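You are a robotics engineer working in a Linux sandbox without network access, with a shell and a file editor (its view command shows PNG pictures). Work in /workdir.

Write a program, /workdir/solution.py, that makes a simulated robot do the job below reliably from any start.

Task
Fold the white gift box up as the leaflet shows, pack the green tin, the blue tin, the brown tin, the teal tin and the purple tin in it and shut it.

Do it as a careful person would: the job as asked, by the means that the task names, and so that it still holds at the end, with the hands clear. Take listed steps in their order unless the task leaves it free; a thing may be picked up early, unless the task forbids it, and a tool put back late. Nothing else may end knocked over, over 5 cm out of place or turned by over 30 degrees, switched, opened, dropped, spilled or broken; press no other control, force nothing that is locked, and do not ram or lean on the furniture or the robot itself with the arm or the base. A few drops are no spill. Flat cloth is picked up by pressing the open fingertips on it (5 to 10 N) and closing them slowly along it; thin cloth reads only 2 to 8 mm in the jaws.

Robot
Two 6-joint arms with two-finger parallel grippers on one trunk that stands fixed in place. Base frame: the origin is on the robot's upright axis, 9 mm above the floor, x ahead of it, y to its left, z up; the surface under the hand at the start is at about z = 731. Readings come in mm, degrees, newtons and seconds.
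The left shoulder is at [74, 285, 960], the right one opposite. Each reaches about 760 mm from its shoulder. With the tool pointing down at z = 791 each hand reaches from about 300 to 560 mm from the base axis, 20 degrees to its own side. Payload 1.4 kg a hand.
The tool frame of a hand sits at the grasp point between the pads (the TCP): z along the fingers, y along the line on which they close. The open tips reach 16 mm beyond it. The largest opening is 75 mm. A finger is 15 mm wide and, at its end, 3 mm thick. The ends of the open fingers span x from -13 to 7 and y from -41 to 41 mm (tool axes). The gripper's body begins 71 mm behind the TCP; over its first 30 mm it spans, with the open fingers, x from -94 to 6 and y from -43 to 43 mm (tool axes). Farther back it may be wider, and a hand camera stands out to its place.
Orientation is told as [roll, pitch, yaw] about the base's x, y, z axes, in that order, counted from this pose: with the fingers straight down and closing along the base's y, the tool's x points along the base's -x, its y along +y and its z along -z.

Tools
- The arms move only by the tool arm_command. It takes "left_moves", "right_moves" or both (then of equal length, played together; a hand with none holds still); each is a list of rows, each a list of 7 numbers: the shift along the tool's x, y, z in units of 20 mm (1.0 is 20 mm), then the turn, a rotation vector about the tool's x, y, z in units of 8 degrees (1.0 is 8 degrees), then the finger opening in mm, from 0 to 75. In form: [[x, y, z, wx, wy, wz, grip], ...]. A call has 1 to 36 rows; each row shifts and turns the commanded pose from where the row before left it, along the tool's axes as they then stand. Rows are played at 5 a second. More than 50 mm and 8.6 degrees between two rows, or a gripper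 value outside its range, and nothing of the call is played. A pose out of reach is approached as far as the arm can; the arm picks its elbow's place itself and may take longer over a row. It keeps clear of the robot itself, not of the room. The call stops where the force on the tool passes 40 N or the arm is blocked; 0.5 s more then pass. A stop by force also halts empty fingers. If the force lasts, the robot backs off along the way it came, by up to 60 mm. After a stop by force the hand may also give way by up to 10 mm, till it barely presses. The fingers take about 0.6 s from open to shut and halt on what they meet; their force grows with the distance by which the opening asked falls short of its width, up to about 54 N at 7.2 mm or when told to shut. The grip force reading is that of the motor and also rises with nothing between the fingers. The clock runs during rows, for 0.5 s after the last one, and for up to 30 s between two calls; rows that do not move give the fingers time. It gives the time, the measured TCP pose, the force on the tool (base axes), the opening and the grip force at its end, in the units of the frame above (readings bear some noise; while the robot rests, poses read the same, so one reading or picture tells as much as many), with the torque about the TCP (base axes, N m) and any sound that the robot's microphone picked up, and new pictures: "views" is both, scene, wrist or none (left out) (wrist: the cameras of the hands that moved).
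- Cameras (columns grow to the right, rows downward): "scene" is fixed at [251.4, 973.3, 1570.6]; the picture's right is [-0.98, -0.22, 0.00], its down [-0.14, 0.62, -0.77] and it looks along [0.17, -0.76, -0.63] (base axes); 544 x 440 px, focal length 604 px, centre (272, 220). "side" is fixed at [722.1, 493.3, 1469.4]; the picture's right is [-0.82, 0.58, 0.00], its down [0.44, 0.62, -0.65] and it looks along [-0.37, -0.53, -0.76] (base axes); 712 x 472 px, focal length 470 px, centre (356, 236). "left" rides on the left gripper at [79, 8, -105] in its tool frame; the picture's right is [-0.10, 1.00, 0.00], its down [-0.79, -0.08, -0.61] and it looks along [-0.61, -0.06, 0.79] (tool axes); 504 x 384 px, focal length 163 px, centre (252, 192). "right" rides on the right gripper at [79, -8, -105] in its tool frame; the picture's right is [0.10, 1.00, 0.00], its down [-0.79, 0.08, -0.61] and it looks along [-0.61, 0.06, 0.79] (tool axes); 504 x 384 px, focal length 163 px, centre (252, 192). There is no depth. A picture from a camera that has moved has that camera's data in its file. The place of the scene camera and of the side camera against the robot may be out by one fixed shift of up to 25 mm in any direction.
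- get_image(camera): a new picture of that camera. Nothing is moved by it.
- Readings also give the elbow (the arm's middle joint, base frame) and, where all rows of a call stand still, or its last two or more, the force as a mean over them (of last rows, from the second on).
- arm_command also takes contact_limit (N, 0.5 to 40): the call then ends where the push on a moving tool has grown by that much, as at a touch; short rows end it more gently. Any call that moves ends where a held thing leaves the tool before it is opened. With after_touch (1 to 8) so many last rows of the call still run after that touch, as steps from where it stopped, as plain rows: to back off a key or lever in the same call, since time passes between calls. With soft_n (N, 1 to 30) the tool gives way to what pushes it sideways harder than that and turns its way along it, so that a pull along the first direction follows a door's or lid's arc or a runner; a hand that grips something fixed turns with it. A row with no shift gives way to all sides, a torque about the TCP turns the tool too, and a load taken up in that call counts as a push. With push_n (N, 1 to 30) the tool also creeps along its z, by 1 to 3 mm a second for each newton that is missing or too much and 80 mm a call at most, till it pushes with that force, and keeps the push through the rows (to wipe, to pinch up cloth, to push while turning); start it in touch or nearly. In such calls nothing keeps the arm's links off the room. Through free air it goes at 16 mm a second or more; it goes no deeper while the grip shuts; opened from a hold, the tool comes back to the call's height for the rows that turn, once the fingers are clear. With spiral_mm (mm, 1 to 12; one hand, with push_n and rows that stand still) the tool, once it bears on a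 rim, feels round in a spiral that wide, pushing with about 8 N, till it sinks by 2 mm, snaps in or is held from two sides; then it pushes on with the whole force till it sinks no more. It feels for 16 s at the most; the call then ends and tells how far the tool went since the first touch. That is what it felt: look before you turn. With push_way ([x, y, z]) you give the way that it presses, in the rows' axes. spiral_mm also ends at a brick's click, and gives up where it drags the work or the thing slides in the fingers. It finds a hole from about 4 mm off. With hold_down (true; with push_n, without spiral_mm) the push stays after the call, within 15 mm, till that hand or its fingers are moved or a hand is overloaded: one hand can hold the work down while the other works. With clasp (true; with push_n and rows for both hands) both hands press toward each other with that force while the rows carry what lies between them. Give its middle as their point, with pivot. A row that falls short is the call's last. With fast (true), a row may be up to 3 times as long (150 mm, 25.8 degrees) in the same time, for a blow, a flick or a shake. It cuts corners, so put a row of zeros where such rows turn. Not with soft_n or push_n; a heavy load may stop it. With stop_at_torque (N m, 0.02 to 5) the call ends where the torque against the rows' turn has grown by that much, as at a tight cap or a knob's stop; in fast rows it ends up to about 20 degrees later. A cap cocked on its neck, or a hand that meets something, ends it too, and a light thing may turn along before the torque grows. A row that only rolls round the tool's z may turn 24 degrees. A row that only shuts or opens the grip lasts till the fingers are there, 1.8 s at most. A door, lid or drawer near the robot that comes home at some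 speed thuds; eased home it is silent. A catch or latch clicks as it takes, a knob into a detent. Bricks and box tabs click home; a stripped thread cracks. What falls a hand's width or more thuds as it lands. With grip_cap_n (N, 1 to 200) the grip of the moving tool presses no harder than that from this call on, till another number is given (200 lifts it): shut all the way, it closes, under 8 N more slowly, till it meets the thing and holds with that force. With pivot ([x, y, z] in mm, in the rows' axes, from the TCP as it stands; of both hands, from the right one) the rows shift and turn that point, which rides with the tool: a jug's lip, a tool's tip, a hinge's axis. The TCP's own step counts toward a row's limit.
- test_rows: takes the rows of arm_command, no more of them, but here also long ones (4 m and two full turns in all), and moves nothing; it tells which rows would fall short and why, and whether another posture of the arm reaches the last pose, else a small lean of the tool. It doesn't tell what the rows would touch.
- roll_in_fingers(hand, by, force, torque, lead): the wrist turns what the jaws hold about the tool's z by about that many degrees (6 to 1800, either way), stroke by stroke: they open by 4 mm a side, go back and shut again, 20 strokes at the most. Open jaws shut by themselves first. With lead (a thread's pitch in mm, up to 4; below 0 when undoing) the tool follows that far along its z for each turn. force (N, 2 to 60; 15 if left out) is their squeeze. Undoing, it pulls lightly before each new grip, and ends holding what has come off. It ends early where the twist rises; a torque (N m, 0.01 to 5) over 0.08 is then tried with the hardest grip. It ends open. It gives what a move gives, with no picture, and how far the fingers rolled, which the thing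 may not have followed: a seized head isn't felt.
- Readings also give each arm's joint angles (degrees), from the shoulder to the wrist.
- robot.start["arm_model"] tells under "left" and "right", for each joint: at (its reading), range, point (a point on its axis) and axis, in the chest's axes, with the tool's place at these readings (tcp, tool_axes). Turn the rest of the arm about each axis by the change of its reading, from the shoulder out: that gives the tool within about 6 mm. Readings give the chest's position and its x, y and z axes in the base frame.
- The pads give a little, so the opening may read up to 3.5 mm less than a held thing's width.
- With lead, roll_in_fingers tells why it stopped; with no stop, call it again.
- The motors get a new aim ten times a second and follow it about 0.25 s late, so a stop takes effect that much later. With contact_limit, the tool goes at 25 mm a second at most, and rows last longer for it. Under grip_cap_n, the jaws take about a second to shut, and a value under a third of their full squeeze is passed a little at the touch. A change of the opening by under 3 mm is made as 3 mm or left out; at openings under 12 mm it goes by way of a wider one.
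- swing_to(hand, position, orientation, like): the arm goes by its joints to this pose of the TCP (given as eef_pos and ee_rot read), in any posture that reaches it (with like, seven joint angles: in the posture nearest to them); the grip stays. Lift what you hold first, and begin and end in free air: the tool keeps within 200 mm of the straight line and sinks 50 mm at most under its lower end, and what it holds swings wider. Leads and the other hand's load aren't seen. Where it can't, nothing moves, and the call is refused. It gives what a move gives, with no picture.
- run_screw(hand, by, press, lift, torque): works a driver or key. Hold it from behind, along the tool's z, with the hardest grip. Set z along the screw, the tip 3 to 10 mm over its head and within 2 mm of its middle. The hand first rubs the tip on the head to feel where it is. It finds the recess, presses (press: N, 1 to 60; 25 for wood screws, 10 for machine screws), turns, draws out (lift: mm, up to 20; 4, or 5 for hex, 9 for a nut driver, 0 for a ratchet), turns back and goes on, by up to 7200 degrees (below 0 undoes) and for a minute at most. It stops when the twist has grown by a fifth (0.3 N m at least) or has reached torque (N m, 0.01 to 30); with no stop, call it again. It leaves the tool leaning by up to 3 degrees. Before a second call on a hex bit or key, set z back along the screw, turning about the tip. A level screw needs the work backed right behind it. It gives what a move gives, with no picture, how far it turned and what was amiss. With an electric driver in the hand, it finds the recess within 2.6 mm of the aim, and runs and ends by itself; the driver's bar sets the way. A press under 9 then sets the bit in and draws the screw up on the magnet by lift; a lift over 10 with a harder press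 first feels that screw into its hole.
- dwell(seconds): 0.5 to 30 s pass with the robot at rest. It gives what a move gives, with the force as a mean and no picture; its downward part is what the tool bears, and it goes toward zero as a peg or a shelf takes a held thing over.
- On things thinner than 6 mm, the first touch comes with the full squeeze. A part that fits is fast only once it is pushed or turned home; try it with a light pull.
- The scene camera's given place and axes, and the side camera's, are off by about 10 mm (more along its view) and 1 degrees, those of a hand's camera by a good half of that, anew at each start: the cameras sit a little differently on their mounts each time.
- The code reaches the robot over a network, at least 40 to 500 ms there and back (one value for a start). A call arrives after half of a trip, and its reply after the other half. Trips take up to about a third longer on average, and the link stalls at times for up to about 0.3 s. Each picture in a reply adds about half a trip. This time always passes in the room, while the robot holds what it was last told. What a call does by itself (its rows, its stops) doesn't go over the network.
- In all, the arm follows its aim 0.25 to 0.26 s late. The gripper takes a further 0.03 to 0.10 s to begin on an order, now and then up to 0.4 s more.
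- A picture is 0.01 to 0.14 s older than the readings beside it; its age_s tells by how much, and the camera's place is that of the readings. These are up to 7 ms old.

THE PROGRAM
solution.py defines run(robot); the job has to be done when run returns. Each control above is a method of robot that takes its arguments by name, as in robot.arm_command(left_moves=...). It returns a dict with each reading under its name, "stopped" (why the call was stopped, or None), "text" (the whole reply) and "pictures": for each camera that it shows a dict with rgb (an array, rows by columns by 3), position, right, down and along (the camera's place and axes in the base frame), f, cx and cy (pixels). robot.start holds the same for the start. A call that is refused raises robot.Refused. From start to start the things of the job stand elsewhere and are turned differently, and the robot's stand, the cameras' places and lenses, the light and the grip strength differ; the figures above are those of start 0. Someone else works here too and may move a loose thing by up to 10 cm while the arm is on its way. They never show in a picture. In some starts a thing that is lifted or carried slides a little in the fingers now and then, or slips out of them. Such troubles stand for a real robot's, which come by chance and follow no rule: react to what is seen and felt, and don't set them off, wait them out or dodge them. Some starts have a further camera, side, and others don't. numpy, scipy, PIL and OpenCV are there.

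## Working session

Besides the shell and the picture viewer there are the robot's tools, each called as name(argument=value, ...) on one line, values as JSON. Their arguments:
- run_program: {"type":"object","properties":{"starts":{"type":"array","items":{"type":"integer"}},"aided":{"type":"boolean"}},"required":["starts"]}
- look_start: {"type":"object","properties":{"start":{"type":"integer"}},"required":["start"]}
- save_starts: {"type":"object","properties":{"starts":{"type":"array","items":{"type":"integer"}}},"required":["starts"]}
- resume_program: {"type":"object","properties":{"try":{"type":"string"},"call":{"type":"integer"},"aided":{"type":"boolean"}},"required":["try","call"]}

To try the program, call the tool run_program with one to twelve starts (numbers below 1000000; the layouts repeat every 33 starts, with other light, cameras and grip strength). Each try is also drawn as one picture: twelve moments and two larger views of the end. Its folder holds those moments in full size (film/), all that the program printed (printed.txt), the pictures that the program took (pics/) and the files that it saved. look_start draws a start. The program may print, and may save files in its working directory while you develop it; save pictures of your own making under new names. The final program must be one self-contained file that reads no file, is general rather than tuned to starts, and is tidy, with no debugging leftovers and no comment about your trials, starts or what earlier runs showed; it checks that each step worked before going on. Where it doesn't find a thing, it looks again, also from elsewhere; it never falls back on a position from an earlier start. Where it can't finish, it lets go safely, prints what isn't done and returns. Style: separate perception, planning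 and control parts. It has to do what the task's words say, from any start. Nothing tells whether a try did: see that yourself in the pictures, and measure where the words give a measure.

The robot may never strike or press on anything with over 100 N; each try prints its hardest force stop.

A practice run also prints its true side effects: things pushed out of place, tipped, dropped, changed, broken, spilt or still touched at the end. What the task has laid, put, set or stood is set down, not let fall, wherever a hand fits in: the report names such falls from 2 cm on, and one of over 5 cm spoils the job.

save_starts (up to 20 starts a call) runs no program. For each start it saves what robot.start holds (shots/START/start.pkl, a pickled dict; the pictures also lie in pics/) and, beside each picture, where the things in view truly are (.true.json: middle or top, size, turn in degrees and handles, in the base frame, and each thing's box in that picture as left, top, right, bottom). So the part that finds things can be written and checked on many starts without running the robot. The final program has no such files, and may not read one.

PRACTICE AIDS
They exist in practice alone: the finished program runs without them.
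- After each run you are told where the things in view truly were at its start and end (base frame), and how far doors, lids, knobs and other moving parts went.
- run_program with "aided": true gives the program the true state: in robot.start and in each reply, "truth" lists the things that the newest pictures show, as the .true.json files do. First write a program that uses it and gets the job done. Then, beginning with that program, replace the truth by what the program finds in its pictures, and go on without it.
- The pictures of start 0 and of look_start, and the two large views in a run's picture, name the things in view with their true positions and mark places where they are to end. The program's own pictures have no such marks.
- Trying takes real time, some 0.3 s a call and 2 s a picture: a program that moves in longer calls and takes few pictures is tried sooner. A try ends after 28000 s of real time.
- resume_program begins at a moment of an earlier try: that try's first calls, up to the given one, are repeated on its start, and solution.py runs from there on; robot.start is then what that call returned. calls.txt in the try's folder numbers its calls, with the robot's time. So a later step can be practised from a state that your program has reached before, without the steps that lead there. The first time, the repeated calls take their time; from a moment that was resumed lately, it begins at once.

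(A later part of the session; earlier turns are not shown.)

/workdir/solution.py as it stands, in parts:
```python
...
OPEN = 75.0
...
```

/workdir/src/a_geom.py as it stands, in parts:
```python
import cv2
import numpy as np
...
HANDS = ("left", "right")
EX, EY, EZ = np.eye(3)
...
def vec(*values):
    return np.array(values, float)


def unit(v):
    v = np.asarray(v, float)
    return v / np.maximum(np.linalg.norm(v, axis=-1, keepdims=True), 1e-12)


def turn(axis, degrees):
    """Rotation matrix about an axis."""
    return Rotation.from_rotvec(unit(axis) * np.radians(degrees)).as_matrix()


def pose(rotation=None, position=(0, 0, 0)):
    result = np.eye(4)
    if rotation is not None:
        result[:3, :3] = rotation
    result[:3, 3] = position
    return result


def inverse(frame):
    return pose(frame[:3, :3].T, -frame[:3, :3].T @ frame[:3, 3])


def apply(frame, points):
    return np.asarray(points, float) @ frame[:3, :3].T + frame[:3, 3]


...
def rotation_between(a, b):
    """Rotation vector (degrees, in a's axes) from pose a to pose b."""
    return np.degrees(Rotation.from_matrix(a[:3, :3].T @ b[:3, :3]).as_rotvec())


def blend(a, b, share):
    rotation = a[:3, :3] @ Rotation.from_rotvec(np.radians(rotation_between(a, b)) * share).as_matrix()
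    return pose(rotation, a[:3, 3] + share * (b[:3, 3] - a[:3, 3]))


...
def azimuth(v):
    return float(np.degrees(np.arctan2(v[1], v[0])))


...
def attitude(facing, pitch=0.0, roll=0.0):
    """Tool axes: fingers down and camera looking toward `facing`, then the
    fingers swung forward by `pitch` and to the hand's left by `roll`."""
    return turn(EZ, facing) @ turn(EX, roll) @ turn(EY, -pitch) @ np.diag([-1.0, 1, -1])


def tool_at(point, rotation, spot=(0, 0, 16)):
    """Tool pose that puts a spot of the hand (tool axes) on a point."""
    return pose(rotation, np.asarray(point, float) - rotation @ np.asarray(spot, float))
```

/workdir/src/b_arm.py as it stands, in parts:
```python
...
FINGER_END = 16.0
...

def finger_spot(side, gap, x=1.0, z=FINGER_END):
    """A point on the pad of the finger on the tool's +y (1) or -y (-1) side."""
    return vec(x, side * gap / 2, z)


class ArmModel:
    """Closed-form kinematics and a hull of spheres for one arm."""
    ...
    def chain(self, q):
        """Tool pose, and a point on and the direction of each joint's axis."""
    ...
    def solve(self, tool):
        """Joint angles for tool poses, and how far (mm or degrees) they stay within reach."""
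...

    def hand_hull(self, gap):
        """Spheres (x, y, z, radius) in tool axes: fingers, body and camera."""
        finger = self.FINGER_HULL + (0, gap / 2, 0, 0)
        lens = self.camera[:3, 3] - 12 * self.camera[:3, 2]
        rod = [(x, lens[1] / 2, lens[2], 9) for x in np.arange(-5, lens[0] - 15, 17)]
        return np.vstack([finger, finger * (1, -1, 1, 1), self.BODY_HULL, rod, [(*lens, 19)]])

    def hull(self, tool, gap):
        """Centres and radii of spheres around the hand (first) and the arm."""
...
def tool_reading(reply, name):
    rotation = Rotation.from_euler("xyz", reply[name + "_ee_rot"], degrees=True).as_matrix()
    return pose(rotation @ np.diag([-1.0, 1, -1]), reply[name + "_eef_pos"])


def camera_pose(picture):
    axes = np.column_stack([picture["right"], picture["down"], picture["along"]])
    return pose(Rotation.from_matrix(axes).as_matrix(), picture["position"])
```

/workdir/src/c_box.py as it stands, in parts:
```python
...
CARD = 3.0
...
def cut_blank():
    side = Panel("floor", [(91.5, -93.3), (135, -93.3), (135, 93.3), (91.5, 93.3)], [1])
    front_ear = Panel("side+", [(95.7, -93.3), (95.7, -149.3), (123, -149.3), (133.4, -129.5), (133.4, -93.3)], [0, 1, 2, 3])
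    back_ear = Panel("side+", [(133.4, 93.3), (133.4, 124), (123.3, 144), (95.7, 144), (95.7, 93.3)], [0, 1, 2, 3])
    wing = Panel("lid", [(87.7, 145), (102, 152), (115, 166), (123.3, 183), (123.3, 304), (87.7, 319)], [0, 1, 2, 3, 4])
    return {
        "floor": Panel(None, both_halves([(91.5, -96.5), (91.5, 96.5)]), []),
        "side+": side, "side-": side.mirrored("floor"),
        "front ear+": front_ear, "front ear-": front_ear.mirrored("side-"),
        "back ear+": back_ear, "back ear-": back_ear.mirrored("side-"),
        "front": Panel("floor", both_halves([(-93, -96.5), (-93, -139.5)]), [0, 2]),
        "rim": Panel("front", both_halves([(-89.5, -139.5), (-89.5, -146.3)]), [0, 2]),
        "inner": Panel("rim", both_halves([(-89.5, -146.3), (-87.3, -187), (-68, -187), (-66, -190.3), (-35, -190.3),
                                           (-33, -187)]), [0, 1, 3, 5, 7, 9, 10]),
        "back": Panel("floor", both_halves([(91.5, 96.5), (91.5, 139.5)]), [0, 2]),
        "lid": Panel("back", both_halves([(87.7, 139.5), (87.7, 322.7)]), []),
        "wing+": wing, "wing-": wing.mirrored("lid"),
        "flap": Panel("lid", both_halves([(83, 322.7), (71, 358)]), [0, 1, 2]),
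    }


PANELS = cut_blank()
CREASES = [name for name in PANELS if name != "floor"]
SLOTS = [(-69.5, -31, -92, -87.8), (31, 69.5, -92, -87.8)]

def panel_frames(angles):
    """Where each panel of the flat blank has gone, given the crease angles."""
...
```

```bash
cd /workdir; python3 - <<'E'
s=open('src/c_box.py').read()
s=s.replace("95.7","95.2").replace("(-93, -96.5), (-93, -139.5)","(-93.3, -96.5), (-93.3, -139.5)").replace("(102, 152), (115, 166), (123.3, 183)","(102, 152.5), (113, 165), (123.3, 184)").replace("[(-69.5, -31, -92, -87.8), (31, 69.5, -92, -87.8)]","[(-69, -32, -92.2, -87.8), (32, 69, -92.2, -87.8)]")
open('src/c_box.py','w').write(s)
s=open('src/a_geom.py').read()
s=s.replace('''def inverse(frame):''','''def twist(values):
    """Pose from a shift (mm) and a rotation vector (degrees)."""
    return pose(Rotation.from_rotvec(np.radians(values[3:])).as_matrix(), values[:3])


def inverse(frame):''')
open('src/a_geom.py','w').write(s)
s=open('src/b_arm.py').read()
s=s.replace('''    def hand_hull(self, gap):''','''    def torques(self, q, point, force):
        """Joint torques (N m) that make a point of the hand push with a force."""
        _, points, axes = self.chain(q)
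        return np.cross(axes, point - points) @ force / 1000

    def weight_torques(self, q):
        tool, points, axes = self.chain(q)
        masses = [(1, 1.4, (points[1] + points[2]) / 2), (2, 1.0, (points[2] + points[3]) / 2),
                  (3, 0.5, points[4] - 45 * axes[4]), (4, 1.0, apply(tool, (-42, 0, -115)))]
        total = np.zeros(6)
        for link, mass, centre in masses:
            total[:link + 1] -= np.cross(axes, centre - points)[:link + 1, 2] * mass * 0.00981
        return total

    def hand_hull(self, gap):''')
s=s.replace('''def finger_spot(side, gap, x=1.0, z=FINGER_END):''','''def finger_spot(side, gap, x=0.0, z=FINGER_END):''')
open('src/b_arm.py','w').write(s)
E
cat > src/d_see.py <<'E'

# ---------------------------------------------------------------------------
# Perception
# ---------------------------------------------------------------------------

class View:
    """One picture with its lens and the arm readings that go with it."""

    def __init__(self, name, picture, joints, gaps):
        self.name, self.joints, self.gaps = name, joints, gaps
        self.rgb = np.asarray(picture["rgb"], np.uint8)
        self.stated = camera_pose(picture)
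        self.focal = picture["f"]
        self.centre = vec(picture["cx"], picture["cy"]) - 0.5
        self.grey = cv2.GaussianBlur(self.rgb.astype(np.float32) @ np.float32([0.55, 0.4, 0.05]), (0, 0), 0.7)

    def project(self, points):
        return self.centre + self.focal * points[..., :2] / np.maximum(points[..., 2:], 1.0)

    def rays(self, pixels):
        flat = (np.asarray(pixels, float) - self.centre) / self.focal
        return np.concatenate([flat, np.ones_like(flat[..., :1])], -1)

    def shows(self, points, border=3):
        pixels = self.project(points)
        size = self.grey.shape[::-1]
        return (points[..., 2] > 15) & ((pixels > border) & (pixels < np.subtract(size, border + 1))).all(-1)

    def normal_rates(self, points, normals):
        """Pixels moved along each picture normal per mm that a point moves (camera axes)."""
        depth = points[:, 2:]
        return self.focal / depth * np.c_[normals, -(normals * points[:, :2] / depth).sum(1)]


def sample(image, pixels, how=cv2.INTER_LINEAR):
    pixels = np.clip(pixels, -1e4, 1e4).astype(np.float32)
    flat = pixels.reshape(len(pixels), -1, 2)
    values = cv2.remap(image, flat[..., 0], flat[..., 1], how, borderMode=cv2.BORDER_REPLICATE)
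    return values.reshape(pixels.shape[:-1] + image.shape[2:])


def nearest_steps(grey, pixels, normals, spread, either_way):
    """Offset along each normal of the likeliest step from bright to dark, and its contrast."""
    reach = int(min(30, np.ceil(2.5 * spread.max()))) + 2
    offsets = np.arange(-reach - 2, reach + 3)
    along = np.c_[-normals[:, 1], normals[:, 0]][:, None]
    line = pixels[:, None] + offsets[:, None] * normals[:, None]
    profile = sum(sample(grey, line + shift * along) for shift in (-1.5, 0, 1.5)) / 3
    drop = profile[:, :-2] - profile[:, 2:]
    drop = np.where(either_way[:, None], np.abs(drop), drop)
    before, here, after = drop[:, :-2], drop[:, 1:-1], drop[:, 2:]
    contrast = np.maximum(here, 0) / (np.maximum(profile[:, :-4], profile[:, 4:]) + 15)
    merit = np.sqrt(np.minimum(contrast, 0.3)) * np.exp(-0.5 * (offsets[2:-2] / (1.5 * spread[:, None] + 1)) ** 2)
    rows, best = np.arange(len(pixels)), np.argmax(merit * (here >= before) * (here >= after), 1)
    a, b, c = before[rows, best], here[rows, best], after[rows, best]
    return offsets[best + 2] + np.clip(0.5 * (a - c) / (a - 2 * b + c - 1e-6), -1, 1), contrast[rows, best]


def robust_step(rates, misses, weights, tolerance, prior_information, current):
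    """One Gauss-Newton step that lets outliers fade; gives the step and the information."""
    step = np.zeros(len(current))
    for widen in (2.0, 1.4, 1.0, 1.0):
        fade = 1 / (1 + ((misses - rates @ step) / (widen * tolerance)) ** 2) ** 2
        weighted = rates.T * (weights * fade)
        information = weighted @ rates + prior_information
        step = np.linalg.solve(information, weighted @ misses - prior_information @ current)
    return step, information


class BoxEdges:
    """Points along the cut edges and creases of the blank, and which of them a camera sees."""

    SPACING, GRID, CORNER = 5.0, 2.0, vec(-140, -195)

    def __init__(self):
        self.names = list(PANELS)
        rows = []
        for index, panel in enumerate(PANELS.values()):
            for edge in panel.free_edges:
                rows += self._along(panel.outline[edge], panel.outline[edge + 1], index, False)
            if panel.parent:
                rows += self._along(panel.outline[-1], panel.outline[0], index, True)
        for x0, x1, y0, y1 in SLOTS:
            rows += self._along(vec(x1 - 2, y0, CARD / 2), vec(x0 + 2, y0, CARD / 2), 0, False)
            rows += self._along(vec(x0 + 2, y1, CARD / 2), vec(x1 - 2, y1, CARD / 2), 0, False)
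        self.points, self.outward, self.panel, self.crease = (np.array(column) for column in zip(*rows))
        self.parent = np.array([self.names.index(p.parent or "floor") for p in PANELS.values()])
        self.carries = np.eye(len(self.names), dtype=bool)
        for index in range(1, len(self.names)):
            self.carries[index] |= self.carries[self.parent[index]]
        self.labels = np.full((int(560 * self.GRID), int(280 * self.GRID)), 255, np.uint8)
        for index, panel in enumerate(PANELS.values()):
            cv2.fillPoly(self.labels, [self._cells(panel.outline)], index)
        for x0, x1, y0, y1 in SLOTS:
            cv2.fillPoly(self.labels, [self._cells(np.array([(x0, y0), (x1, y0), (x1, y1), (x0, y1)]))], 255)

    def _along(self, a, b, index, crease):
        count = max(1, round(np.linalg.norm(b - a) / self.SPACING))
        return [(a + (k + 0.5) / count * (b - a), np.cross(unit(b - a), EZ), index, crease) for k in range(count)]

    def _cells(self, points):
        cells = np.round((points[..., :2] - self.CORNER) * self.GRID)
        return np.clip(cells, 0, np.subtract(self.labels.shape[::-1], 1)).astype(np.int32)

    def hits(self, frames, eye, points):
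        """For each panel and ray from the eye through a point: how far behind the point they meet."""
        rays = unit(points - eye)
        origins = np.einsum("pji,pj->pi", frames[:, :3, :3], eye - frames[:, :3, 3])
        local = rays @ frames[:, :3, :3]
        depth = (CARD / 2 - origins[:, 2:]) / np.where(np.abs(local[..., 2]) < 1e-6, 1e-6, local[..., 2])
        cells = self._cells(origins[:, None] + depth[..., None] * local)
        met = (self.labels[cells[..., 1], cells[..., 0]] == np.arange(len(frames))[:, None]) & (depth > 0)
        return np.where(met, depth - np.linalg.norm(points - eye, axis=1), np.inf)

    def visible(self, frames, eye, chosen=slice(None)):
        """Index, place and outward direction of the points in sight; the card's half thickness
        as a vector where its cut face shows; and whether more card lies behind them."""
        index = np.arange(len(self.points))[chosen]
        panel, crease = self.panel[index], self.crease[index]
        own, parent = frames[panel], frames[self.parent[panel]]
        points = np.einsum("nij,nj->ni", own[:, :3, :3], self.points[index]) + own[:, :3, 3]
        outward = np.einsum("nij,nj->ni", own[:, :3, :3], self.outward[index])
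        face, parent_face = own[:, :3, 2], parent[:, :3, 2]
        to_eye = unit(eye - points)
        facing, parent_facing = (face * to_eye).sum(1), (parent_face * to_eye).sum(1)
        aside = unit(np.cross(np.cross(face, outward), to_eye))
        aside *= np.sign((aside * outward).sum(1))[:, None]
        cut_shows = ((outward * to_eye).sum(1) > 0) & ~crease
        ridge = crease & (facing * parent_facing < 0)
        near = np.sign(facing)[:, None] * face * CARD / 2
        bend = (face * parent_face).sum(1)
        corner = (near + np.sign(parent_facing)[:, None] * parent_face * CARD / 2) / np.maximum(1 + bend, 0.7)[:, None]
        points = points + np.where(ridge[:, None], aside * CARD * 0.43,
                                   np.where(crease[:, None], corner, near * ~cut_shows[:, None]))
        depth = self.hits(frames, eye, points + aside * np.where(cut_shows, 2.5, 1.2)[:, None])
        columns = np.arange(len(index))
        depth[panel, columns] = np.inf
        depth[self.parent[panel[crease]], columns[crease]] = np.inf
        depth = depth.min(0)
        keep = (depth > np.where(crease, -1, 4)) & ~(crease & (bend > 0.9))
        on_card = np.isfinite(depth) | (crease & ~ridge)
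        return index[keep], points[keep], aside[keep], (near * cut_shows[:, None])[keep], on_card[keep]


class Estimator:
    """A Kalman filter over the box's place and creases and the errors of the arms and cameras,
    fed by the edges of the box in the pictures."""

    PLAY = vec(0.2, 0.15, 0.25, 0.6, 0.5, 0.4)
    ROCK = vec(0.3, 0.15, 0.15)
    FINGER_OUTLINE = np.array([(7.1, 23.4, -57), (7, 21.6, -49.2), (6.6, 6.4, -12), (6.3, 1.8, 14.6),
                               (6.3, 0, 14.6), (-7.6, 0, 14.6), (-17.6, 0, 4), (-39.4, 0, -30)])

    def __init__(self, arms):
        self.arms, self.edges = arms, BoxEdges()
        self.blocks, means, spreads = {}, [], []
        parts = [("place", np.zeros(4), np.ones(4)), ("rock", np.zeros(3), self.ROCK),
                 ("angles", np.zeros(len(CREASES)), np.full(len(CREASES), 0.05))]
        for name in HANDS:
            parts += [((name, "offset"), np.zeros(6), vec(1.3, 0.8, 0.9, 2.3, 2.3, 1.5)),
                      ((name, "sag"), vec(0, 0.03, 0.15, 0.3, 0.3, 0), vec(0.01, 0.06, 0.15, 0.3, 0.4, 0.01)),
                      ((name, "play"), np.zeros(6), self.PLAY),
                      ((name, "slack"), np.zeros(3), np.full(3, 2.0)),
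                      ((name, "mount"), np.zeros(6), vec(3, 3, 6, 0.45, 0.45, 0.45))]
        parts += [((name, "mount"), np.zeros(6), vec(13, 13, 18, 0.8, 0.8, 0.8)) for name in ("scene", "side")]
        for key, mean, spread in parts:
            self.blocks[key] = np.arange(len(means), len(means) + len(mean))
            means += list(mean)
            spreads += list(spread)
        self.state, self.covariance = np.array(means), np.diag(np.square(spreads))
        self.clutter = np.zeros((0, 4))

    def part(self, key, state=None):
        return (self.state if state is None else state)[self.blocks[key]]

    def reset(self, indices, values, spreads):
        self.covariance[indices, :] = self.covariance[:, indices] = 0
        self.covariance[indices, indices] = np.square(spreads)
        self.state[indices] = values

    def box(self, state=None):
        """The box's axes as it lies flat on the bench."""
        x, y, z, yaw = self.part("place", state)
        return pose(turn(EZ, yaw), (x, y, z))

    def angles(self):
        return dict(zip(CREASES, self.part("angles")))

    def angle_spread(self, name):
        index = self.blocks["angles"][CREASES.index(name)]
        return np.sqrt(self.covariance[index, index])

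    def expect_angle(self, name, degrees, spread):
        self.reset(self.blocks["angles"][CREASES.index(name)], degrees, spread)

    def expect_shift(self, millimetres, degrees, box=None):
        indices = self.blocks["place"][[0, 1, 3]]
        self.covariance[indices, indices] += np.square([millimetres, millimetres, degrees])
        if box is not None:
            self.state[indices] = box[0, 3], box[1, 3], azimuth(box[:3, 0])

    def arm_moved(self, name, joint_travel):
        indices = self.blocks[name, "play"]
        kept = 0.9 * np.exp(-joint_travel / 40)
        self.state[indices] *= kept
        self.covariance[indices, :] *= kept
        self.covariance[:, indices] *= kept
        self.covariance[indices, indices] += (1 - kept ** 2) * self.PLAY ** 2

    def joint_error(self, name, joints, state=None):
        return (self.part((name, "offset"), state) + self.part((name, "play"), state)
                + self.part((name, "sag"), state) * self.arms[name].weight_torques(joints))

    def tool(self, name, joints, state=None):
        """Where a tool truly is at these joint readings."""
        tool = self.arms[name].chain(joints + self.joint_error(name, joints, state))[0]
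        return tool @ pose(None, self.part((name, "slack"), state))

    def readings_for(self, name, tool):
        """The joint readings at which a tool truly stands at this pose."""
        joints = self.arms[name].solve(tool @ pose(None, -self.part((name, "slack"))))[0]
        return joints - self.joint_error(name, joints)

    def mount(self, name, state=None):
        return self.arms[name].camera @ twist(self.part((name, "mount"), state))

    def camera(self, view, state=None):
        if view.name in HANDS:
            return self.tool(view.name, view.joints[view.name], state) @ self.mount(view.name, state)
        return view.stated @ twist(self.part((view.name, "mount"), state))

    def _camera_in_box(self, view, state=None):
        return inverse(self.box(state) @ twist(np.r_[0, 0, self.part("rock", state), 0])) @ self.camera(view, state)

    def hidden(self, view):
        """Mask of the pixels that the robot or a tin covers."""
        mask = np.zeros(view.grey.shape, np.uint8)
        to_camera = inverse(self.camera(view))
        spheres = [self.clutter]
        for name in HANDS:
            if name == view.name:
                mask |= self._own_hand(view)
            else:
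                centres, radii = self.arms[name].hull(self.tool(name, view.joints[name]), view.gaps[name])
                spheres.append(np.c_[centres, radii + 5])
        spheres = np.vstack(spheres)
        centres = apply(to_camera, spheres[:, :3])
        rows, columns = mask.shape
        rays = unit(view.rays(np.stack(np.meshgrid(np.arange(2, columns, 4), np.arange(2, rows, 4)), -1)))
        grazing = np.sqrt(np.maximum((centres ** 2).sum(1) - spheres[:, 3] ** 2, 1))
        covered = (rays @ centres.T > grazing).any(-1).astype(np.uint8)
        return mask | cv2.resize(covered, (columns, rows), interpolation=cv2.INTER_NEAREST)

    def _own_hand(self, view):
        mask = np.zeros(view.grey.shape, np.uint8)
        opening = (0, view.gaps[view.name] / 2, 0)
        tip = np.array([(7, 0, 16), (-8, 0, 16), (7, 2, 16), (7, 7, -12), (7, 0, -12), (-30, 0, -12)]) + opening
        root = np.array([(7, 7, -12), (-30, 0, -12), (7, 23, -49), (7, 25, -62), (7, 0, -62),
                         (-85, 0, -52), (-85, 24, -66)]) + opening
        body = np.array([(x, y, z) for x in (7, -94) for y in (-45, 45) for z in (-58, -85)]
                        + [(-15, y, -150) for y in (-30, 30)])
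        for piece in (tip, root, tip * (1, -1, 1), root * (1, -1, 1), body):
            pixels = view.project(apply(inverse(self.mount(view.name)), piece))
            cv2.fillConvexPoly(mask, cv2.convexHull(pixels.astype(np.int32)), 1)
        return cv2.dilate(mask, np.ones((9, 9), np.uint8))

    def see_fingers(self, view):
        """Find how a hand's camera sits on its mount from the outline of its fingers."""
        points, along = [], []
        for edge, count in enumerate((5, 12, 12, 2, 0, 6, 8)):
            a, b = self.FINGER_OUTLINE[edge:edge + 2] + (0, view.gaps[view.name] / 2, 0)
            points += [a + (k + 0.5) / count * (b - a) for k in range(count)]
            along += [unit(b - a)] * count
        points = np.vstack([points, np.multiply(points, (1, -1, 1))])
        along = np.vstack([along, np.multiply(along, (-1, 1, -1))])
        indices = self.blocks[view.name, "mount"]
        prior = self.covariance[np.ix_(indices, indices)] + np.diag(np.square([0.2, 0.2, 0.4, 0.03, 0.03, 0.1]))
        change = np.zeros(6)
        for spread in (6, 4, 3, 2, 1.2, 0.8, 0.6):
            to_camera = inverse(self.mount(view.name) @ twist(change))
            local = apply(to_camera, points)
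            pixels = view.project(local)
            normals = unit(view.project(apply(to_camera, points + 0.1 * along)) - pixels)[:, ::-1] * (1, -1)
            misses, contrast = nearest_steps(view.grey, pixels, normals, np.full(len(pixels), spread),
                                             np.zeros(len(pixels), bool))
            rate = view.normal_rates(local, normals)
            step, information = robust_step(-np.c_[rate, np.radians(np.cross(local, rate))], misses,
                                            (contrast > 0.08) / spread ** 2, spread, np.linalg.inv(prior), change)
            change += step
        quality = np.mean((np.abs(misses) < 1) & (contrast > 0.08))
        if quality > 0.6:
            self._absorb(np.eye(len(self.state))[indices], prior, change, information)
        return quality

    def _absorb(self, rates, prior, change, information):
        gain = self.covariance @ rates.T @ np.linalg.inv(prior)
        self.state += gain @ change
        self.covariance -= gain @ (prior - np.linalg.inv(information)) @ gain.T
        self.covariance = (self.covariance + self.covariance.T) / 2

    def _view_rates(self, view, camera):
        """How the camera's pose against the box, and the creases, follow from the state."""
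        rates = np.zeros((6 + len(CREASES), len(self.state)))
        rates[6:, self.blocks["angles"]] = np.eye(len(CREASES))
        for key, indices in self.blocks.items():
            if key in ("place", "rock") or key[0] == view.name:
                for index in indices:
                    state = self.state.copy()
                    state[index] += 0.01
                    moved = self._camera_in_box(view, state)
                    rates[:6, index] = np.r_[apply(inverse(camera), moved[:3, 3]), rotation_between(camera, moved)] / 0.01
        return rates

    def _outline(self, view, hidden, camera, angles, chosen=slice(None)):
        """The box's edge points in a picture, as the model has them."""
        frames = np.array(list(panel_frames(dict(zip(CREASES, angles))).values()))
        index, points, aside, thickness, on_card = self.edges.visible(frames, camera[:3, 3], chosen)
        to_camera = inverse(camera)
        keep = view.shows(apply(to_camera, points))
        cells = np.round(view.project(apply(to_camera, points[keep]))).astype(int)
        keep[keep] = hidden[cells[:, 1], cells[:, 0]] == 0
        local = apply(to_camera, points[keep])
        normals = unit((aside[keep] @ camera[:3, :3])[:, :2])
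        rate = view.normal_rates(local, normals)
        return SimpleNamespace(frames=frames, panel=self.edges.panel[index[keep]], points=points[keep], local=local,
                               pixels=view.project(local), normals=normals, rate=rate, on_card=on_card[keep],
                               crease=self.edges.crease[index[keep]],
                               band=np.abs((rate * (thickness[keep] @ camera[:3, :3])).sum(1)))

    def _outline_rates(self, outline, camera):
        columns = [-outline.rate, -np.radians(np.cross(outline.local, outline.rate))]
        rate = outline.rate @ camera[:3, :3].T
        for index, name in enumerate(CREASES, 1):
            frame, panel = outline.frames[index], PANELS[name]
            motion = np.cross(frame[:3, :3] @ panel.axis, outline.points - apply(frame, panel.hinge))
            columns.append(np.radians((motion * rate).sum(1)) * self.edges.carries[outline.panel, index])
        return np.column_stack(columns)

    def see_box(self, view):
        """Fit the box to a picture and take the result in; gives the share of edges that fit."""
        hidden, start = self.hidden(view), self._camera_in_box(view)
        rates = self._view_rates(view, start)
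        noise = np.r_[0.4, 0.4, 0.6, 0.1, 0.1, 0.1, np.minimum(1.0, [self.angle_spread(n) for n in CREASES])]
        prior = rates @ self.covariance @ rates.T + np.diag(noise ** 2)
        change = np.zeros(len(prior))
        for narrowing in (1.0, 0.7, 0.45, 0.28, 0.15, 0.07, 0.03, 0.0):
            camera = start @ twist(change[:6])
            outline = self._outline(view, hidden, camera, self.part("angles") + change[6:])
            if len(outline.pixels) < 25:
                return 0.0
            slopes = self._outline_rates(outline, camera)
            spread = np.minimum(narrowing * np.sqrt(((slopes @ prior) * slopes).sum(1)), 14) + 0.6 + 0.4 * outline.band
            misses, contrast = nearest_steps(view.grey, outline.pixels, outline.normals, spread, outline.on_card)
            misses -= 0.6 * np.clip(misses, -outline.band, outline.band)
            trust = np.clip(contrast / np.where(outline.on_card, 0.06, 0.12) - 0.3, 0, 1) / (1 + outline.on_card)
            step, information = robust_step(slopes, misses, 0.5 * trust / spread ** 2, spread,
                                            np.linalg.inv(prior), change)
            change += step
        fits = (np.abs(misses) < 1.2 + 0.4 * outline.band) & (trust > 0.1)
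        quality = np.average(fits, weights=np.where(outline.on_card, 0.2, 1))
        self.last = (view, hidden, outline, fits)  # DEV
        if quality > 0.45:
            self._absorb(rates, prior, change, information)
        return quality

E
sed -i 's/^import cv2$/from types import SimpleNamespace\n\nimport cv2/' src/a_geom.py
cat > dev.py <<'E'
import pickle,sys,glob,json,time
for f in sorted(glob.glob('/workdir/src/*.py')): exec(compile(open(f).read(),f,'exec'))
np.set_printoptions(suppress=True,precision=1,linewidth=200)
def draw_last(E,k=2):
    v,hid,o,fits=E.last
    I=cv2.resize(v.rgb[...,::-1],None,fx=k,fy=k,interpolation=cv2.INTER_CUBIC)
    for p,f,c in zip(o.pixels,fits,o.on_card):
        cv2.circle(I,tuple(int(round(x)) for x in (p+.5)*k-.5),1,((255,200,0) if c else (0,255,0)) if f else ((255,0,255) if c else (0,0,255)),-1)
    return I
def grid(ims,cols,out='/workdir/v/m.png'):
    h=max(i.shape[0] for i in ims);w=max(i.shape[1] for i in ims)
    W=np.zeros((h*-(-len(ims)//cols),w*cols,3),np.uint8)
    for k,i in enumerate(ims): W[k//cols*h:k//cols*h+i.shape[0],k%cols*w:k%cols*w+i.shape[1]]=i
    cv2.imwrite(out,W)
E
cat > /tmp/n.py <<'E'
exec(open('/workdir/dev.py').read())
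ims=[]
for s in (0,5,13):
    D=pickle.load(open(f'/workdir/data/cal{s}.pkl','rb'));A={h:ArmModel(h,D['start']) for h in HANDS}
    E=Estimator(A);B=D['data'][0]['B']
    E.reset(E.blocks['place'],[B[0,3]+6,B[1,3]-8,740,azimuth(B[:3,0])+2],[12,12,10,3])
    def mk(r,c): return View(c,r['pictures'][c],{h:A[h].solve(tool_reading(r,h))[0] for h in HANDS},{h:r[h+'_finger_gap'] for h in HANDS})
    t=time.time()
    print([round(E.see_fingers(mk(D['start'],h)),2) for h in HANDS],[round(E.see_box(mk(D['start'],c)),2) for c in('scene','left','right','side')],E.part('place')-[*B[:3,3],azimuth(B[:3,0])])
    qs=[];dd=[]
    for i,d in enumerate(D['data']):
        h=d['hand'];v=mk(d['reply'],h);E.arm_moved(h,100);T0=E.tool(h,v.joints[h]);B0=E.box()
        qs.append(E.see_box(v));dd.append(np.linalg.norm((inverse(E.box())@E.tool(h,v.joints[h]))[:3,3]-(inverse(B0)@T0)[:3,3]))
        if i in(3,25): ims.append(draw_last(E,1))
    print((np.array(qs)*100).astype(int),np.array(dd),E.part('place')-[*B[:3,3],azimuth(B[:3,0])],time.time()-t)
    for h in HANDS: print(E.part((h,'offset')),E.part((h,'slack')),E.part((h,'mount')))
grid(ims,3)
E
python3 /tmp/n.py
```

```text
[np.float64(0.92), np.float64(0.87)] [np.float64(1.0), np.float64(1.0), np.float64(1.0), np.float64(1.0)] [ 5.8 -0.  -3.3  0.3]
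[100  95  99  95  99  97  98 100 100  94 100 100  96 100  95  99 100 100  97 100 100 100  98 100  97  99 100 100 100 100 100  99 100  99  90 100  93 100 100 100] [6.  1.4 1.3 2.8 1.5 0.6 1.7 0.7 1.7 1.9 2.8 1.8 1.6 1.4 1.1 2.9 1.2 1.  0.8 2.  7.2 1.8 4.2 3.1 2.7 2.  2.4 0.5 2.7 2.4 1.3 3.  1.3 1.2 0.8 3.  2.  1.5 0.7 1.8] [ 4.9  4.6 -1.1  0.6] 1.921081304550171
[-1.  -0.  -0.3  0.   0.5  0.3] [ 1.9 -0.8 -0.8] [-7.3 -0.2 -4.3 -0.1 -0.2 -0. ]
[ 2.3 -0.1 -0.8 -2.9  4.1  1.4] [ 0.5 -0.  -2.5] [-0.3  0.4  5.3 -0.5 -0.2 -0.1]
[np.float64(0.78), np.float64(0.91)] [np.float64(1.0), np.float64(1.0), np.float64(0.98), np.float64(0.98)] [10.6 -1.5 -3.7  0.3]
[100  98 100 100  99  96  99 100 100  95  88 100  92  91  97 100 100  98  99 100  99 100 100 100 100  99 100  99  99  96  99  99 100 100 100  99 100  96 100 100] [5.8 1.1 1.3 2.9 0.8 1.4 1.8 3.4 1.3 0.4 3.3 1.9 2.2 3.9 1.2 2.1 2.5 1.2 1.8 1.4 2.8 3.4 2.1 1.4 1.7 1.3 2.  1.5 1.  0.8 1.3 1.2 1.5 1.7 1.3 2.  1.1 1.1 1.  1.9] [ 3.1 -0.6 -2.5 -0.1] 1.7492239475250244
[ 0.5 -0.4 -0.3 -1.4  1.4  1.6] [ 1.4  0.2 -2. ] [-0.7 -0.7  2.4 -0.4 -0.5 -0.1]
[-0.1 -0.1 -0.3 -0.8  0.8  1.3] [ 1.  -0.6 -1.8] [ 0.6 -1.1  1.7 -0.2  0.5  0. ]
[np.float64(0.88), np.float64(0.82)] [np.float64(1.0), np.float64(0.85), np.float64(1.0), np.float64(1.0)] [ 0.8  0.4 -6.1 -0.3]
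[100  99 100 100  97  85  78  95  98  82  90  91 100  99  86 100  93  96  72  78  82 100  96  82  99  91  80 100  86 100 100  84  99  99  97  98  82 100  86  96] [ 5.4  3.   9.   2.8  2.3  1.8  2.   2.3  1.5  1.8  3.7  1.8  4.7  0.9  1.8  2.4  1.3  3.1  2.8  0.6 10.7  3.7  4.   3.   1.3  1.2  2.1  0.8  1.6  0.6  1.7  1.5  1.6  2.5  0.6  0.5  1.6  1.1  2.
  1.8] [-9.4  5.7 -2.1  1.2] 1.7369880676269531
[-2.5 -0.  -0.2  2.3 -2.5  1.2] [ 2.  -0.4 -2. ] [-2.6 -1.8  9.4  0.5 -0.2 -0.3]
[ 1.5 -0.6  0.2 -0.6  1.2  1.6] [ 1.  -0.7 -1.8] [-1.   2.5 -6.1 -0.1 -0.2 -0.1]
```

```bash
cd /workdir; cat > src/f_ctl.py <<'E'

# ---------------------------------------------------------------------------
# Control
# ---------------------------------------------------------------------------

class Trouble(Exception):
    """A step can't be carried out."""


class Aim:
    """Where a tool truly is to be, its opening, and the force it is to push with."""

    def __init__(self, tool, gap, force=(0, 0, 0)):
        self.tool, self.gap, self.force = tool, gap, np.asarray(force, float)

    def toward(self, other, share):
        return Aim(blend(self.tool, other.tool, share), self.gap + share * (other.gap - self.gap),
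                   self.force + share * (other.force - self.force))

    def placed(self, frame):
        return Aim(frame @ self.tool, self.gap, frame[:3, :3] @ self.force)


class Rig:
    """Turns aims into rows, making up for the arms' errors, friction and softness."""

    STIFFNESS = np.radians([80, 80, 80, 40, 12, 12])
    FRICTION = vec(0.15, 0.4, 0.38, 0.25, 0.27, 0.25)

    def __init__(self, robot):
        self.robot, self.reply = robot, robot.start
        self.arms = {name: ArmModel(name, robot.start) for name in HANDS}
        self.estimator = Estimator(self.arms)
        self.commanded = {name: tool_reading(self.reply, name) for name in HANDS}
        self.lag = {name: np.zeros(6) for name in HANDS}
        self.trim = {name: np.zeros(6) for name in HANDS}
        self.aim = {name: Aim(self.tool(name), self.gap(name)) for name in HANDS}
        self.wanted = {name: self.joints(name) for name in HANDS}

    def joints(self, name):
        return self.arms[name].solve(tool_reading(self.reply, name))[0]

    def tool(self, name):
        return self.estimator.tool(name, self.joints(name))

    def gap(self, name):
        return self.reply[name + "_finger_gap"]

    def force(self, name):
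        return np.array(self.reply.get(name + "_mean force", self.reply[name + "_contact_force"]))

    def view(self, camera):
        pictures = self.reply.get("pictures") or {}
        if camera not in pictures:
            pictures = self.robot.get_image(camera=camera)["pictures"]
        return View(camera, pictures[camera], {name: self.joints(name) for name in HANDS},
                    {name: self.gap(name) for name in HANDS})

    def _command_for(self, name, aim):
        arm, joints = self.arms[name], self.estimator.readings_for(name, aim.tool)
        travel = joints - self.wanted[name]
        self.wanted[name] = joints
        self.lag[name] = np.clip(self.lag[name] + travel / 0.3, -1, 1)
        self.trim[name] *= np.exp(-np.abs(travel).max() / 10)
        push = arm.torques(joints, apply(aim.tool, (0, 0, FINGER_END)), aim.force) / self.STIFFNESS
        return arm.chain(joints + self.FRICTION * self.lag[name] + self.trim[name] + push)[0]

    def _rows(self, aims):
        """Rows for each hand that lead to its next aim."""
        goals = {name: self._command_for(name, aim) for name, aim in aims.items()}
        count = max(steps_between(self.commanded[name], goal, 48, 8.4) for name, goal in goals.items())
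        rows = [{} for _ in range(count)]
        for name, goal in goals.items():
            first = self.commanded[name]
            for k, row in enumerate(rows, 1):
                here, there = self.commanded[name], blend(first, goal, k / count)
                row[name] = [*(apply(inverse(here), there[:3, 3]) / 20).tolist(),
                             *(rotation_between(here, there) / 8).tolist(), float(np.clip(aims[name].gap, 0, OPEN))]
                self.commanded[name] = there
        return rows

    def play(self, paths, stride=30.0, sweep=7.5):
        """Lead each hand through its aims, at most `stride` mm and `sweep` degrees a row."""
        rows = []
        for leg in range(max(map(len, paths.values()))):
            ends = {name: path[min(leg, len(path) - 1)] for name, path in paths.items()}
            count = max(max(steps_between(self.aim[name].tool, end.tool, stride, sweep),
                            int(np.ceil(abs(end.gap - self.aim[name].gap) / max(stride, 4)))) for name, end in ends.items())
            for k in range(1, count + 1):
                rows += self._rows({name: self.aim[name].toward(end, k / count) for name, end in ends.items()})
            self.aim.update(ends)
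        for first in range(0, len(rows), 36):
            before = {name: self.joints(name) for name in paths}
            self.reply = self.robot.arm_command(
                **{name + "_moves": [row[name] for row in rows[first:first + 36]] for name in paths})
            for name in paths:
                self.estimator.arm_moved(name, np.abs(self.joints(name) - before[name]).max())
            if self.reply["stopped"] or "out of reach" in self.reply["text"]:
                for name in paths:
                    self.commanded[name] = tool_reading(self.reply, name)
                    self.aim[name] = Aim(self.tool(name), self.aim[name].gap)
                raise Trouble(self.reply["stopped"] or "a pose was out of reach")

    def miss(self, name):
        return apply(self.aim[name].tool, (0, 0, FINGER_END)) - apply(self.tool(name), (0, 0, FINGER_END))

    def settle(self, name, tolerance=1.5, tries=3):
        """Take out what friction has left between a free hand and its aim."""
        for _ in range(tries):
            if np.linalg.norm(self.miss(name)) < tolerance:
                return
            self.trim[name] += 0.7 * np.clip(self.wanted[name] - self.joints(name), -2, 2)
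            self.play({name: [self.aim[name]]})

E
cat >> src/a_geom.py <<'E'

def steps_between(a, b, millimetres, degrees):
    """How many steps of at most that size lead from one pose to the other."""
    return int(max(1, np.ceil(np.linalg.norm(b[:3, 3] - a[:3, 3]) / millimetres),
                   np.ceil(np.linalg.norm(rotation_between(a, b)) / degrees)))

E
cat > exp/lib1.py <<'E'
import time,pickle
np.set_printoptions(suppress=True,precision=1,linewidth=200)
TN={'left side':'side-','right side':'side+','left front ear':'front ear-','right front ear':'front ear+','left back ear':'back ear-','right back ear':'back ear+','front wall':'front','wall top':'rim','inner wall':'inner','back wall':'back','lid':'lid','left lid wing':'wing-','right lid wing':'wing+','lid flap':'flap'}
def f1(v): return '['+' '.join(f'{x:.1f}' for x in v)+']'
def f0(v): return '['+' '.join(f'{x:.0f}' for x in v)+']'
class Spy:
    def __init__(s,robot):
        s.r=robot;s.start=robot.start;s.Refused=robot.Refused;s.n=0;s.ang={};s.take(robot.start)
    def take(s,r):
        for t in r.get('truth',[]):
            if t['name']=='white gift box':
                s.B=pose(turn(EZ,t['yaw']),[*t['centre'][:2],t['foot_top_z'][0]]); s.bt=f0([*t['centre'],t['yaw'],t['tilt']])
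            elif 'now' in t and t['name'][15:] in TN: s.ang[TN[t['name'][15:]]]=t['now']
    def __getattr__(s,k):
        def f(**kw):
            r=getattr(s.r,k)(**kw);s.n+=1;s.take(r)
            extra=[l for l in r['text'].split('\n') if not l.startswith(('left_','right_','time_s','chest','left joints allow','right joints allow','taken'))]
            if extra: print('   !!',s.n,extra)
            return r
        return f
class Dev:
    def __init__(s,robot):
        s.spy=Spy(robot);s.rig=Rig(s.spy);s.E=E=s.rig.estimator;B=s.spy.B
        E.reset(E.blocks['place'],[*B[:3,3],azimuth(B[:3,0])],[2,2,2,1])
        s.side={h:0 for h in HANDS};s.views=[]
        for h in HANDS: E.see_fingers(s.rig.view(h));E.see_box(s.rig.view(h))
    def go(s,tag='',stride=30,sweep=7.5,look=False,**paths):
        B=s.E.box()
        s.rig.play({h:[a.placed(B) for a in (p if isinstance(p,list) else [p])] for h,p in paths.items()},stride,sweep)
        if look: s.look(*paths)
        if tag: s.log(tag,paths)
    def look(s,*hands):
        s.E.expect_shift(3,1.5,s.spy.B)
        for k,v in s.spy.ang.items():
            if abs(v)>.5 or abs(s.E.angles()[k])>.5: s.E.expect_angle(k,v,1.)
        for h in hands:
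            v=s.rig.view(h);st=(s.E.state.copy(),s.E.covariance.copy());q=s.E.see_box(v);s.views.append((s.spy.n,{k:x for k,x in vars(v).items() if k!='grey'},dict(s.spy.ang),st,(s.E.state.copy(),s.E.covariance.copy())))
            if q<.8: print('   quality',h,round(q,2))
    def log(s,tag,hands):
        Bi=inverse(s.E.box());o=f'{s.spy.n} {tag}'
        for h in hands:
            sp=finger_spot(s.side[h],s.rig.gap(h))
            o+=f' | {h[0]} aim{f0(apply(Bi@s.rig.aim[h].tool,sp))} at{f1(apply(Bi@s.rig.tool(h),sp))} F{f0(Bi[:3,:3]@s.rig.force(h))} g{s.rig.gap(h):.0f}'
        print(o,s.spy.bt,' '.join(f'{k}={v:.0f}' for k,v in s.spy.ang.items() if abs(v)>0.9))
def A(p,R,gap,side=0,F=(0,0,0),x=0.,z=16.): return Aim(tool_at(p,R,finger_spot(side,gap,x,z)),gap,F)
def run(robot):
    d=Dev(robot)
    try: exp(d)
    except Exception:
        import traceback; print(traceback.format_exc())
    pickle.dump((dict(robot.start),d.views),open('views.pkl','wb'))
    print(' '*3100+'.')
E
cat > exp/e3.py <<'E'
def exp(d):
    rig=d.rig;out=[]
    d.go('park',left=A([-40,330,170],attitude(0),75),right=A([-40,-330,170],attitude(0),75))
    for h,lst in (('left',[([-30,70],attitude(-50,30),0),([40,0],attitude(-40,0,30),0),([-30,200],attitude(20,10,-20),0),([0,50],attitude(-90,0,0),75)]),('right',[([0,0],attitude(50,30),0),([0,-50],attitude(60,0,-30),0),([0,-50],attitude(90,0,0),75)])):
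        for p,R,g in lst:
            d.go('',**{h:A([*p,50],R,g)})
            d.go('over',look=True,**{h:A([*p,15],R,g)},stride=12);rig.settle(h);d.log('settled',[h])
            for F in (2,8,16,8,0):
                d.go(f'press{F}',look=F in(2,16),stride=4,**{h:[A([*p,4],R,g,F=(0,0,-F))]*3})
                q=rig.joints(h);qc=rig.arms[h].solve(rig.commanded[h])[0]
                T=inverse(d.E.box())@rig.tool(h)
                print('      dq',f1(qc-q),'tau',np.round(rig.arms[h].torques(q,apply(rig.tool(h),(0,0,16)),-rig.force(h)),2).tolist(),'corners z',f1([apply(T,(x,s*(g/2+1.8),16))[2] for s in(1,-1) for x in(6.3,-7.6)]))
            d.go('',**{h:A([*p,50],R,g)})
        d.go('',**{h:A([-40,330 if h=='left' else -330,170],attitude(0),75)})
E
cat > mk.sh <<'E'
cd /workdir; cat src/[a-f]_*.py exp/lib1.py exp/$1.py > solution.py
E
chmod +x mk.sh; ./mk.sh e3
```

```text
(no output)
```

run_program(starts=[0], aided=true)

```text
start 0: the program ran to its end; ended at 104 s after 94 calls; force stops 0; side effects: none; picture: runs/007_start0/film.png
truly, at the start (base frame, mm): white gift box middle [331.0, 12.0, 733.0], turned -9.0 degrees; tin middle [223.0, -230.0, 744.0], turned 140.0 degrees; white gift box inside top [331.0, 14.0, 734.0], turned -9.0 degrees; tin middle [330.0, -234.0, 744.0], turned 79.0 degrees; tin middle [407.0, -241.0, 744.0], turned -115.0 degrees; tin middle [578.0, -256.0, 744.0], turned -116.0 degrees; tin middle [471.0, -162.0, 744.0], turned -157.0 degrees; white gift box left side middle [219.0, 31.0, 733.0], turned to 0.0 degrees (shut 90.0, open 0.0); white gift box left back ear middle [239.0, 147.0, 733.0], turned to 0.0 degrees (shut 90.0, open 0.0); white gift box back wall middle [350.0, 129.0, 733.0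], turned to -0.0 degrees (shut 90.0, open 0.0); white gift box left front ear middle [200.0, -88.0, 733.0], turned to 0.0 degrees (shut 90.0, open 0.0); white gift box front wall middle [312.0, -104.0, 733.0], turned to -0.0 degrees (shut 90.0, open 0.0); white gift box inner wall middle [304.0, -153.0, 733.0], turned to 0.0 degrees (shut 90.0, open 0.0); white gift box wall top middle [308.0, -129.0, 733.0], turned to 0.0 degrees (shut 90.0, open 0.0); driftwood stick middle [239.0, -388.0, 740.0], turned -104.0 degrees; white gift box right side middle [443.0, -6.0, 733.0], turned to 0.0 degrees (shut 90.0, open 0.0)
truly, at the end (base frame, mm): white gift box middle [333.0, 13.0, 733.0], turned -9.0 degrees; tin middle [223.0, -230.0, 744.0], turned 140.0 degrees; white gift box inside top [333.0, 15.0, 734.0], turned -9.0 degrees; tin middle [330.0, -234.0, 744.0], turned 79.0 degrees; tin middle [407.0, -241.0, 744.0], turned -115.0 degrees; tin middle [578.0, -256.0, 744.0], turned -116.0 degrees; tin middle [471.0, -162.0, 744.0], turned -157.0 degrees; white gift box lid flap middle [388.0, 348.0, 733.0], turned to 0.0 degrees (shut 90.0, open 0.0); driftwood stick middle [239.0, -388.0, 740.0], turned -104.0 degrees; driftwood stick middle [295.0, -414.0, 740.0], turned -103.0 degrees; white gift box lid middle [370.0, 241.0, 733.0], turned to 0.0 degrees (shut 90.0, open 0.0); white gift box left lid wing middle [268.0, 261.0, 733.0], turned to 0.0 degrees (shut 90.0, open 0.0); driftwood stick middle [359.0, -400.0, 740.0], turned -99.0 degrees; white gift box inner wall middle [306.0, -152.0, 733.0], turned to -0.0 degrees (shut 90.0, open 0.0); white gift box right lid wing middle [473.0, 227.0, 733.0], turned to 0.0 degrees (shut 90.0, open 0.0); white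 gift box wall top middle [310.0, -128.0, 733.0], turned to -0.0 degrees (shut 90.0, open 0.0)
truly, parts that move: white gift box left side turns from 90 (shut) to 0 (open) degrees: 0 at the start, 0 to 0 on the way, 0 at the end; white gift box left back ear turns from 90 (shut) to 0 (open) degrees: 0 at the start, 0 to 0 on the way, 0 at the end; white gift box back wall turns from 90 (shut) to 0 (open) degrees: -0 at the start, -0 to -0 on the way, -0 at the end; white gift box left front ear turns from 90 (shut) to 0 (open) degrees: 0 at the start, 0 to 0 on the way, 0 at the end; white gift box front wall turns from 90 (shut) to 0 (open) degrees: -0 at the start, -0 to -0 on the way, 0 at the end; white gift box inner wall turns from 90 (shut) to 0 (open) degrees: 0 at the start, 0 to 0 on the way, -0 at the end; white gift box wall top turns from 90 (shut) to 0 (open) degrees: 0 at the start, 0 to 0 on the way, -0 at the end; white gift box right side turns from 90 (shut) to 0 (open) degrees: 0 at the start, 0 to 0 on the way, 0 at the end
                                                                                                                                                                                                                                                                                                                                                                                                                                                                                                                                                                                                                                                                                                                                                                                                                                                                                                                                                                                                                                                                                                                                                                                                                                                                                                                                                                                      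                                                                                                                                                                                                                                                                                                                                                                                                                                                                                                                                                                                                                                                                                                                                                                                                                                                                                                                                                                                                                                                                                                                                                                                                            .
```

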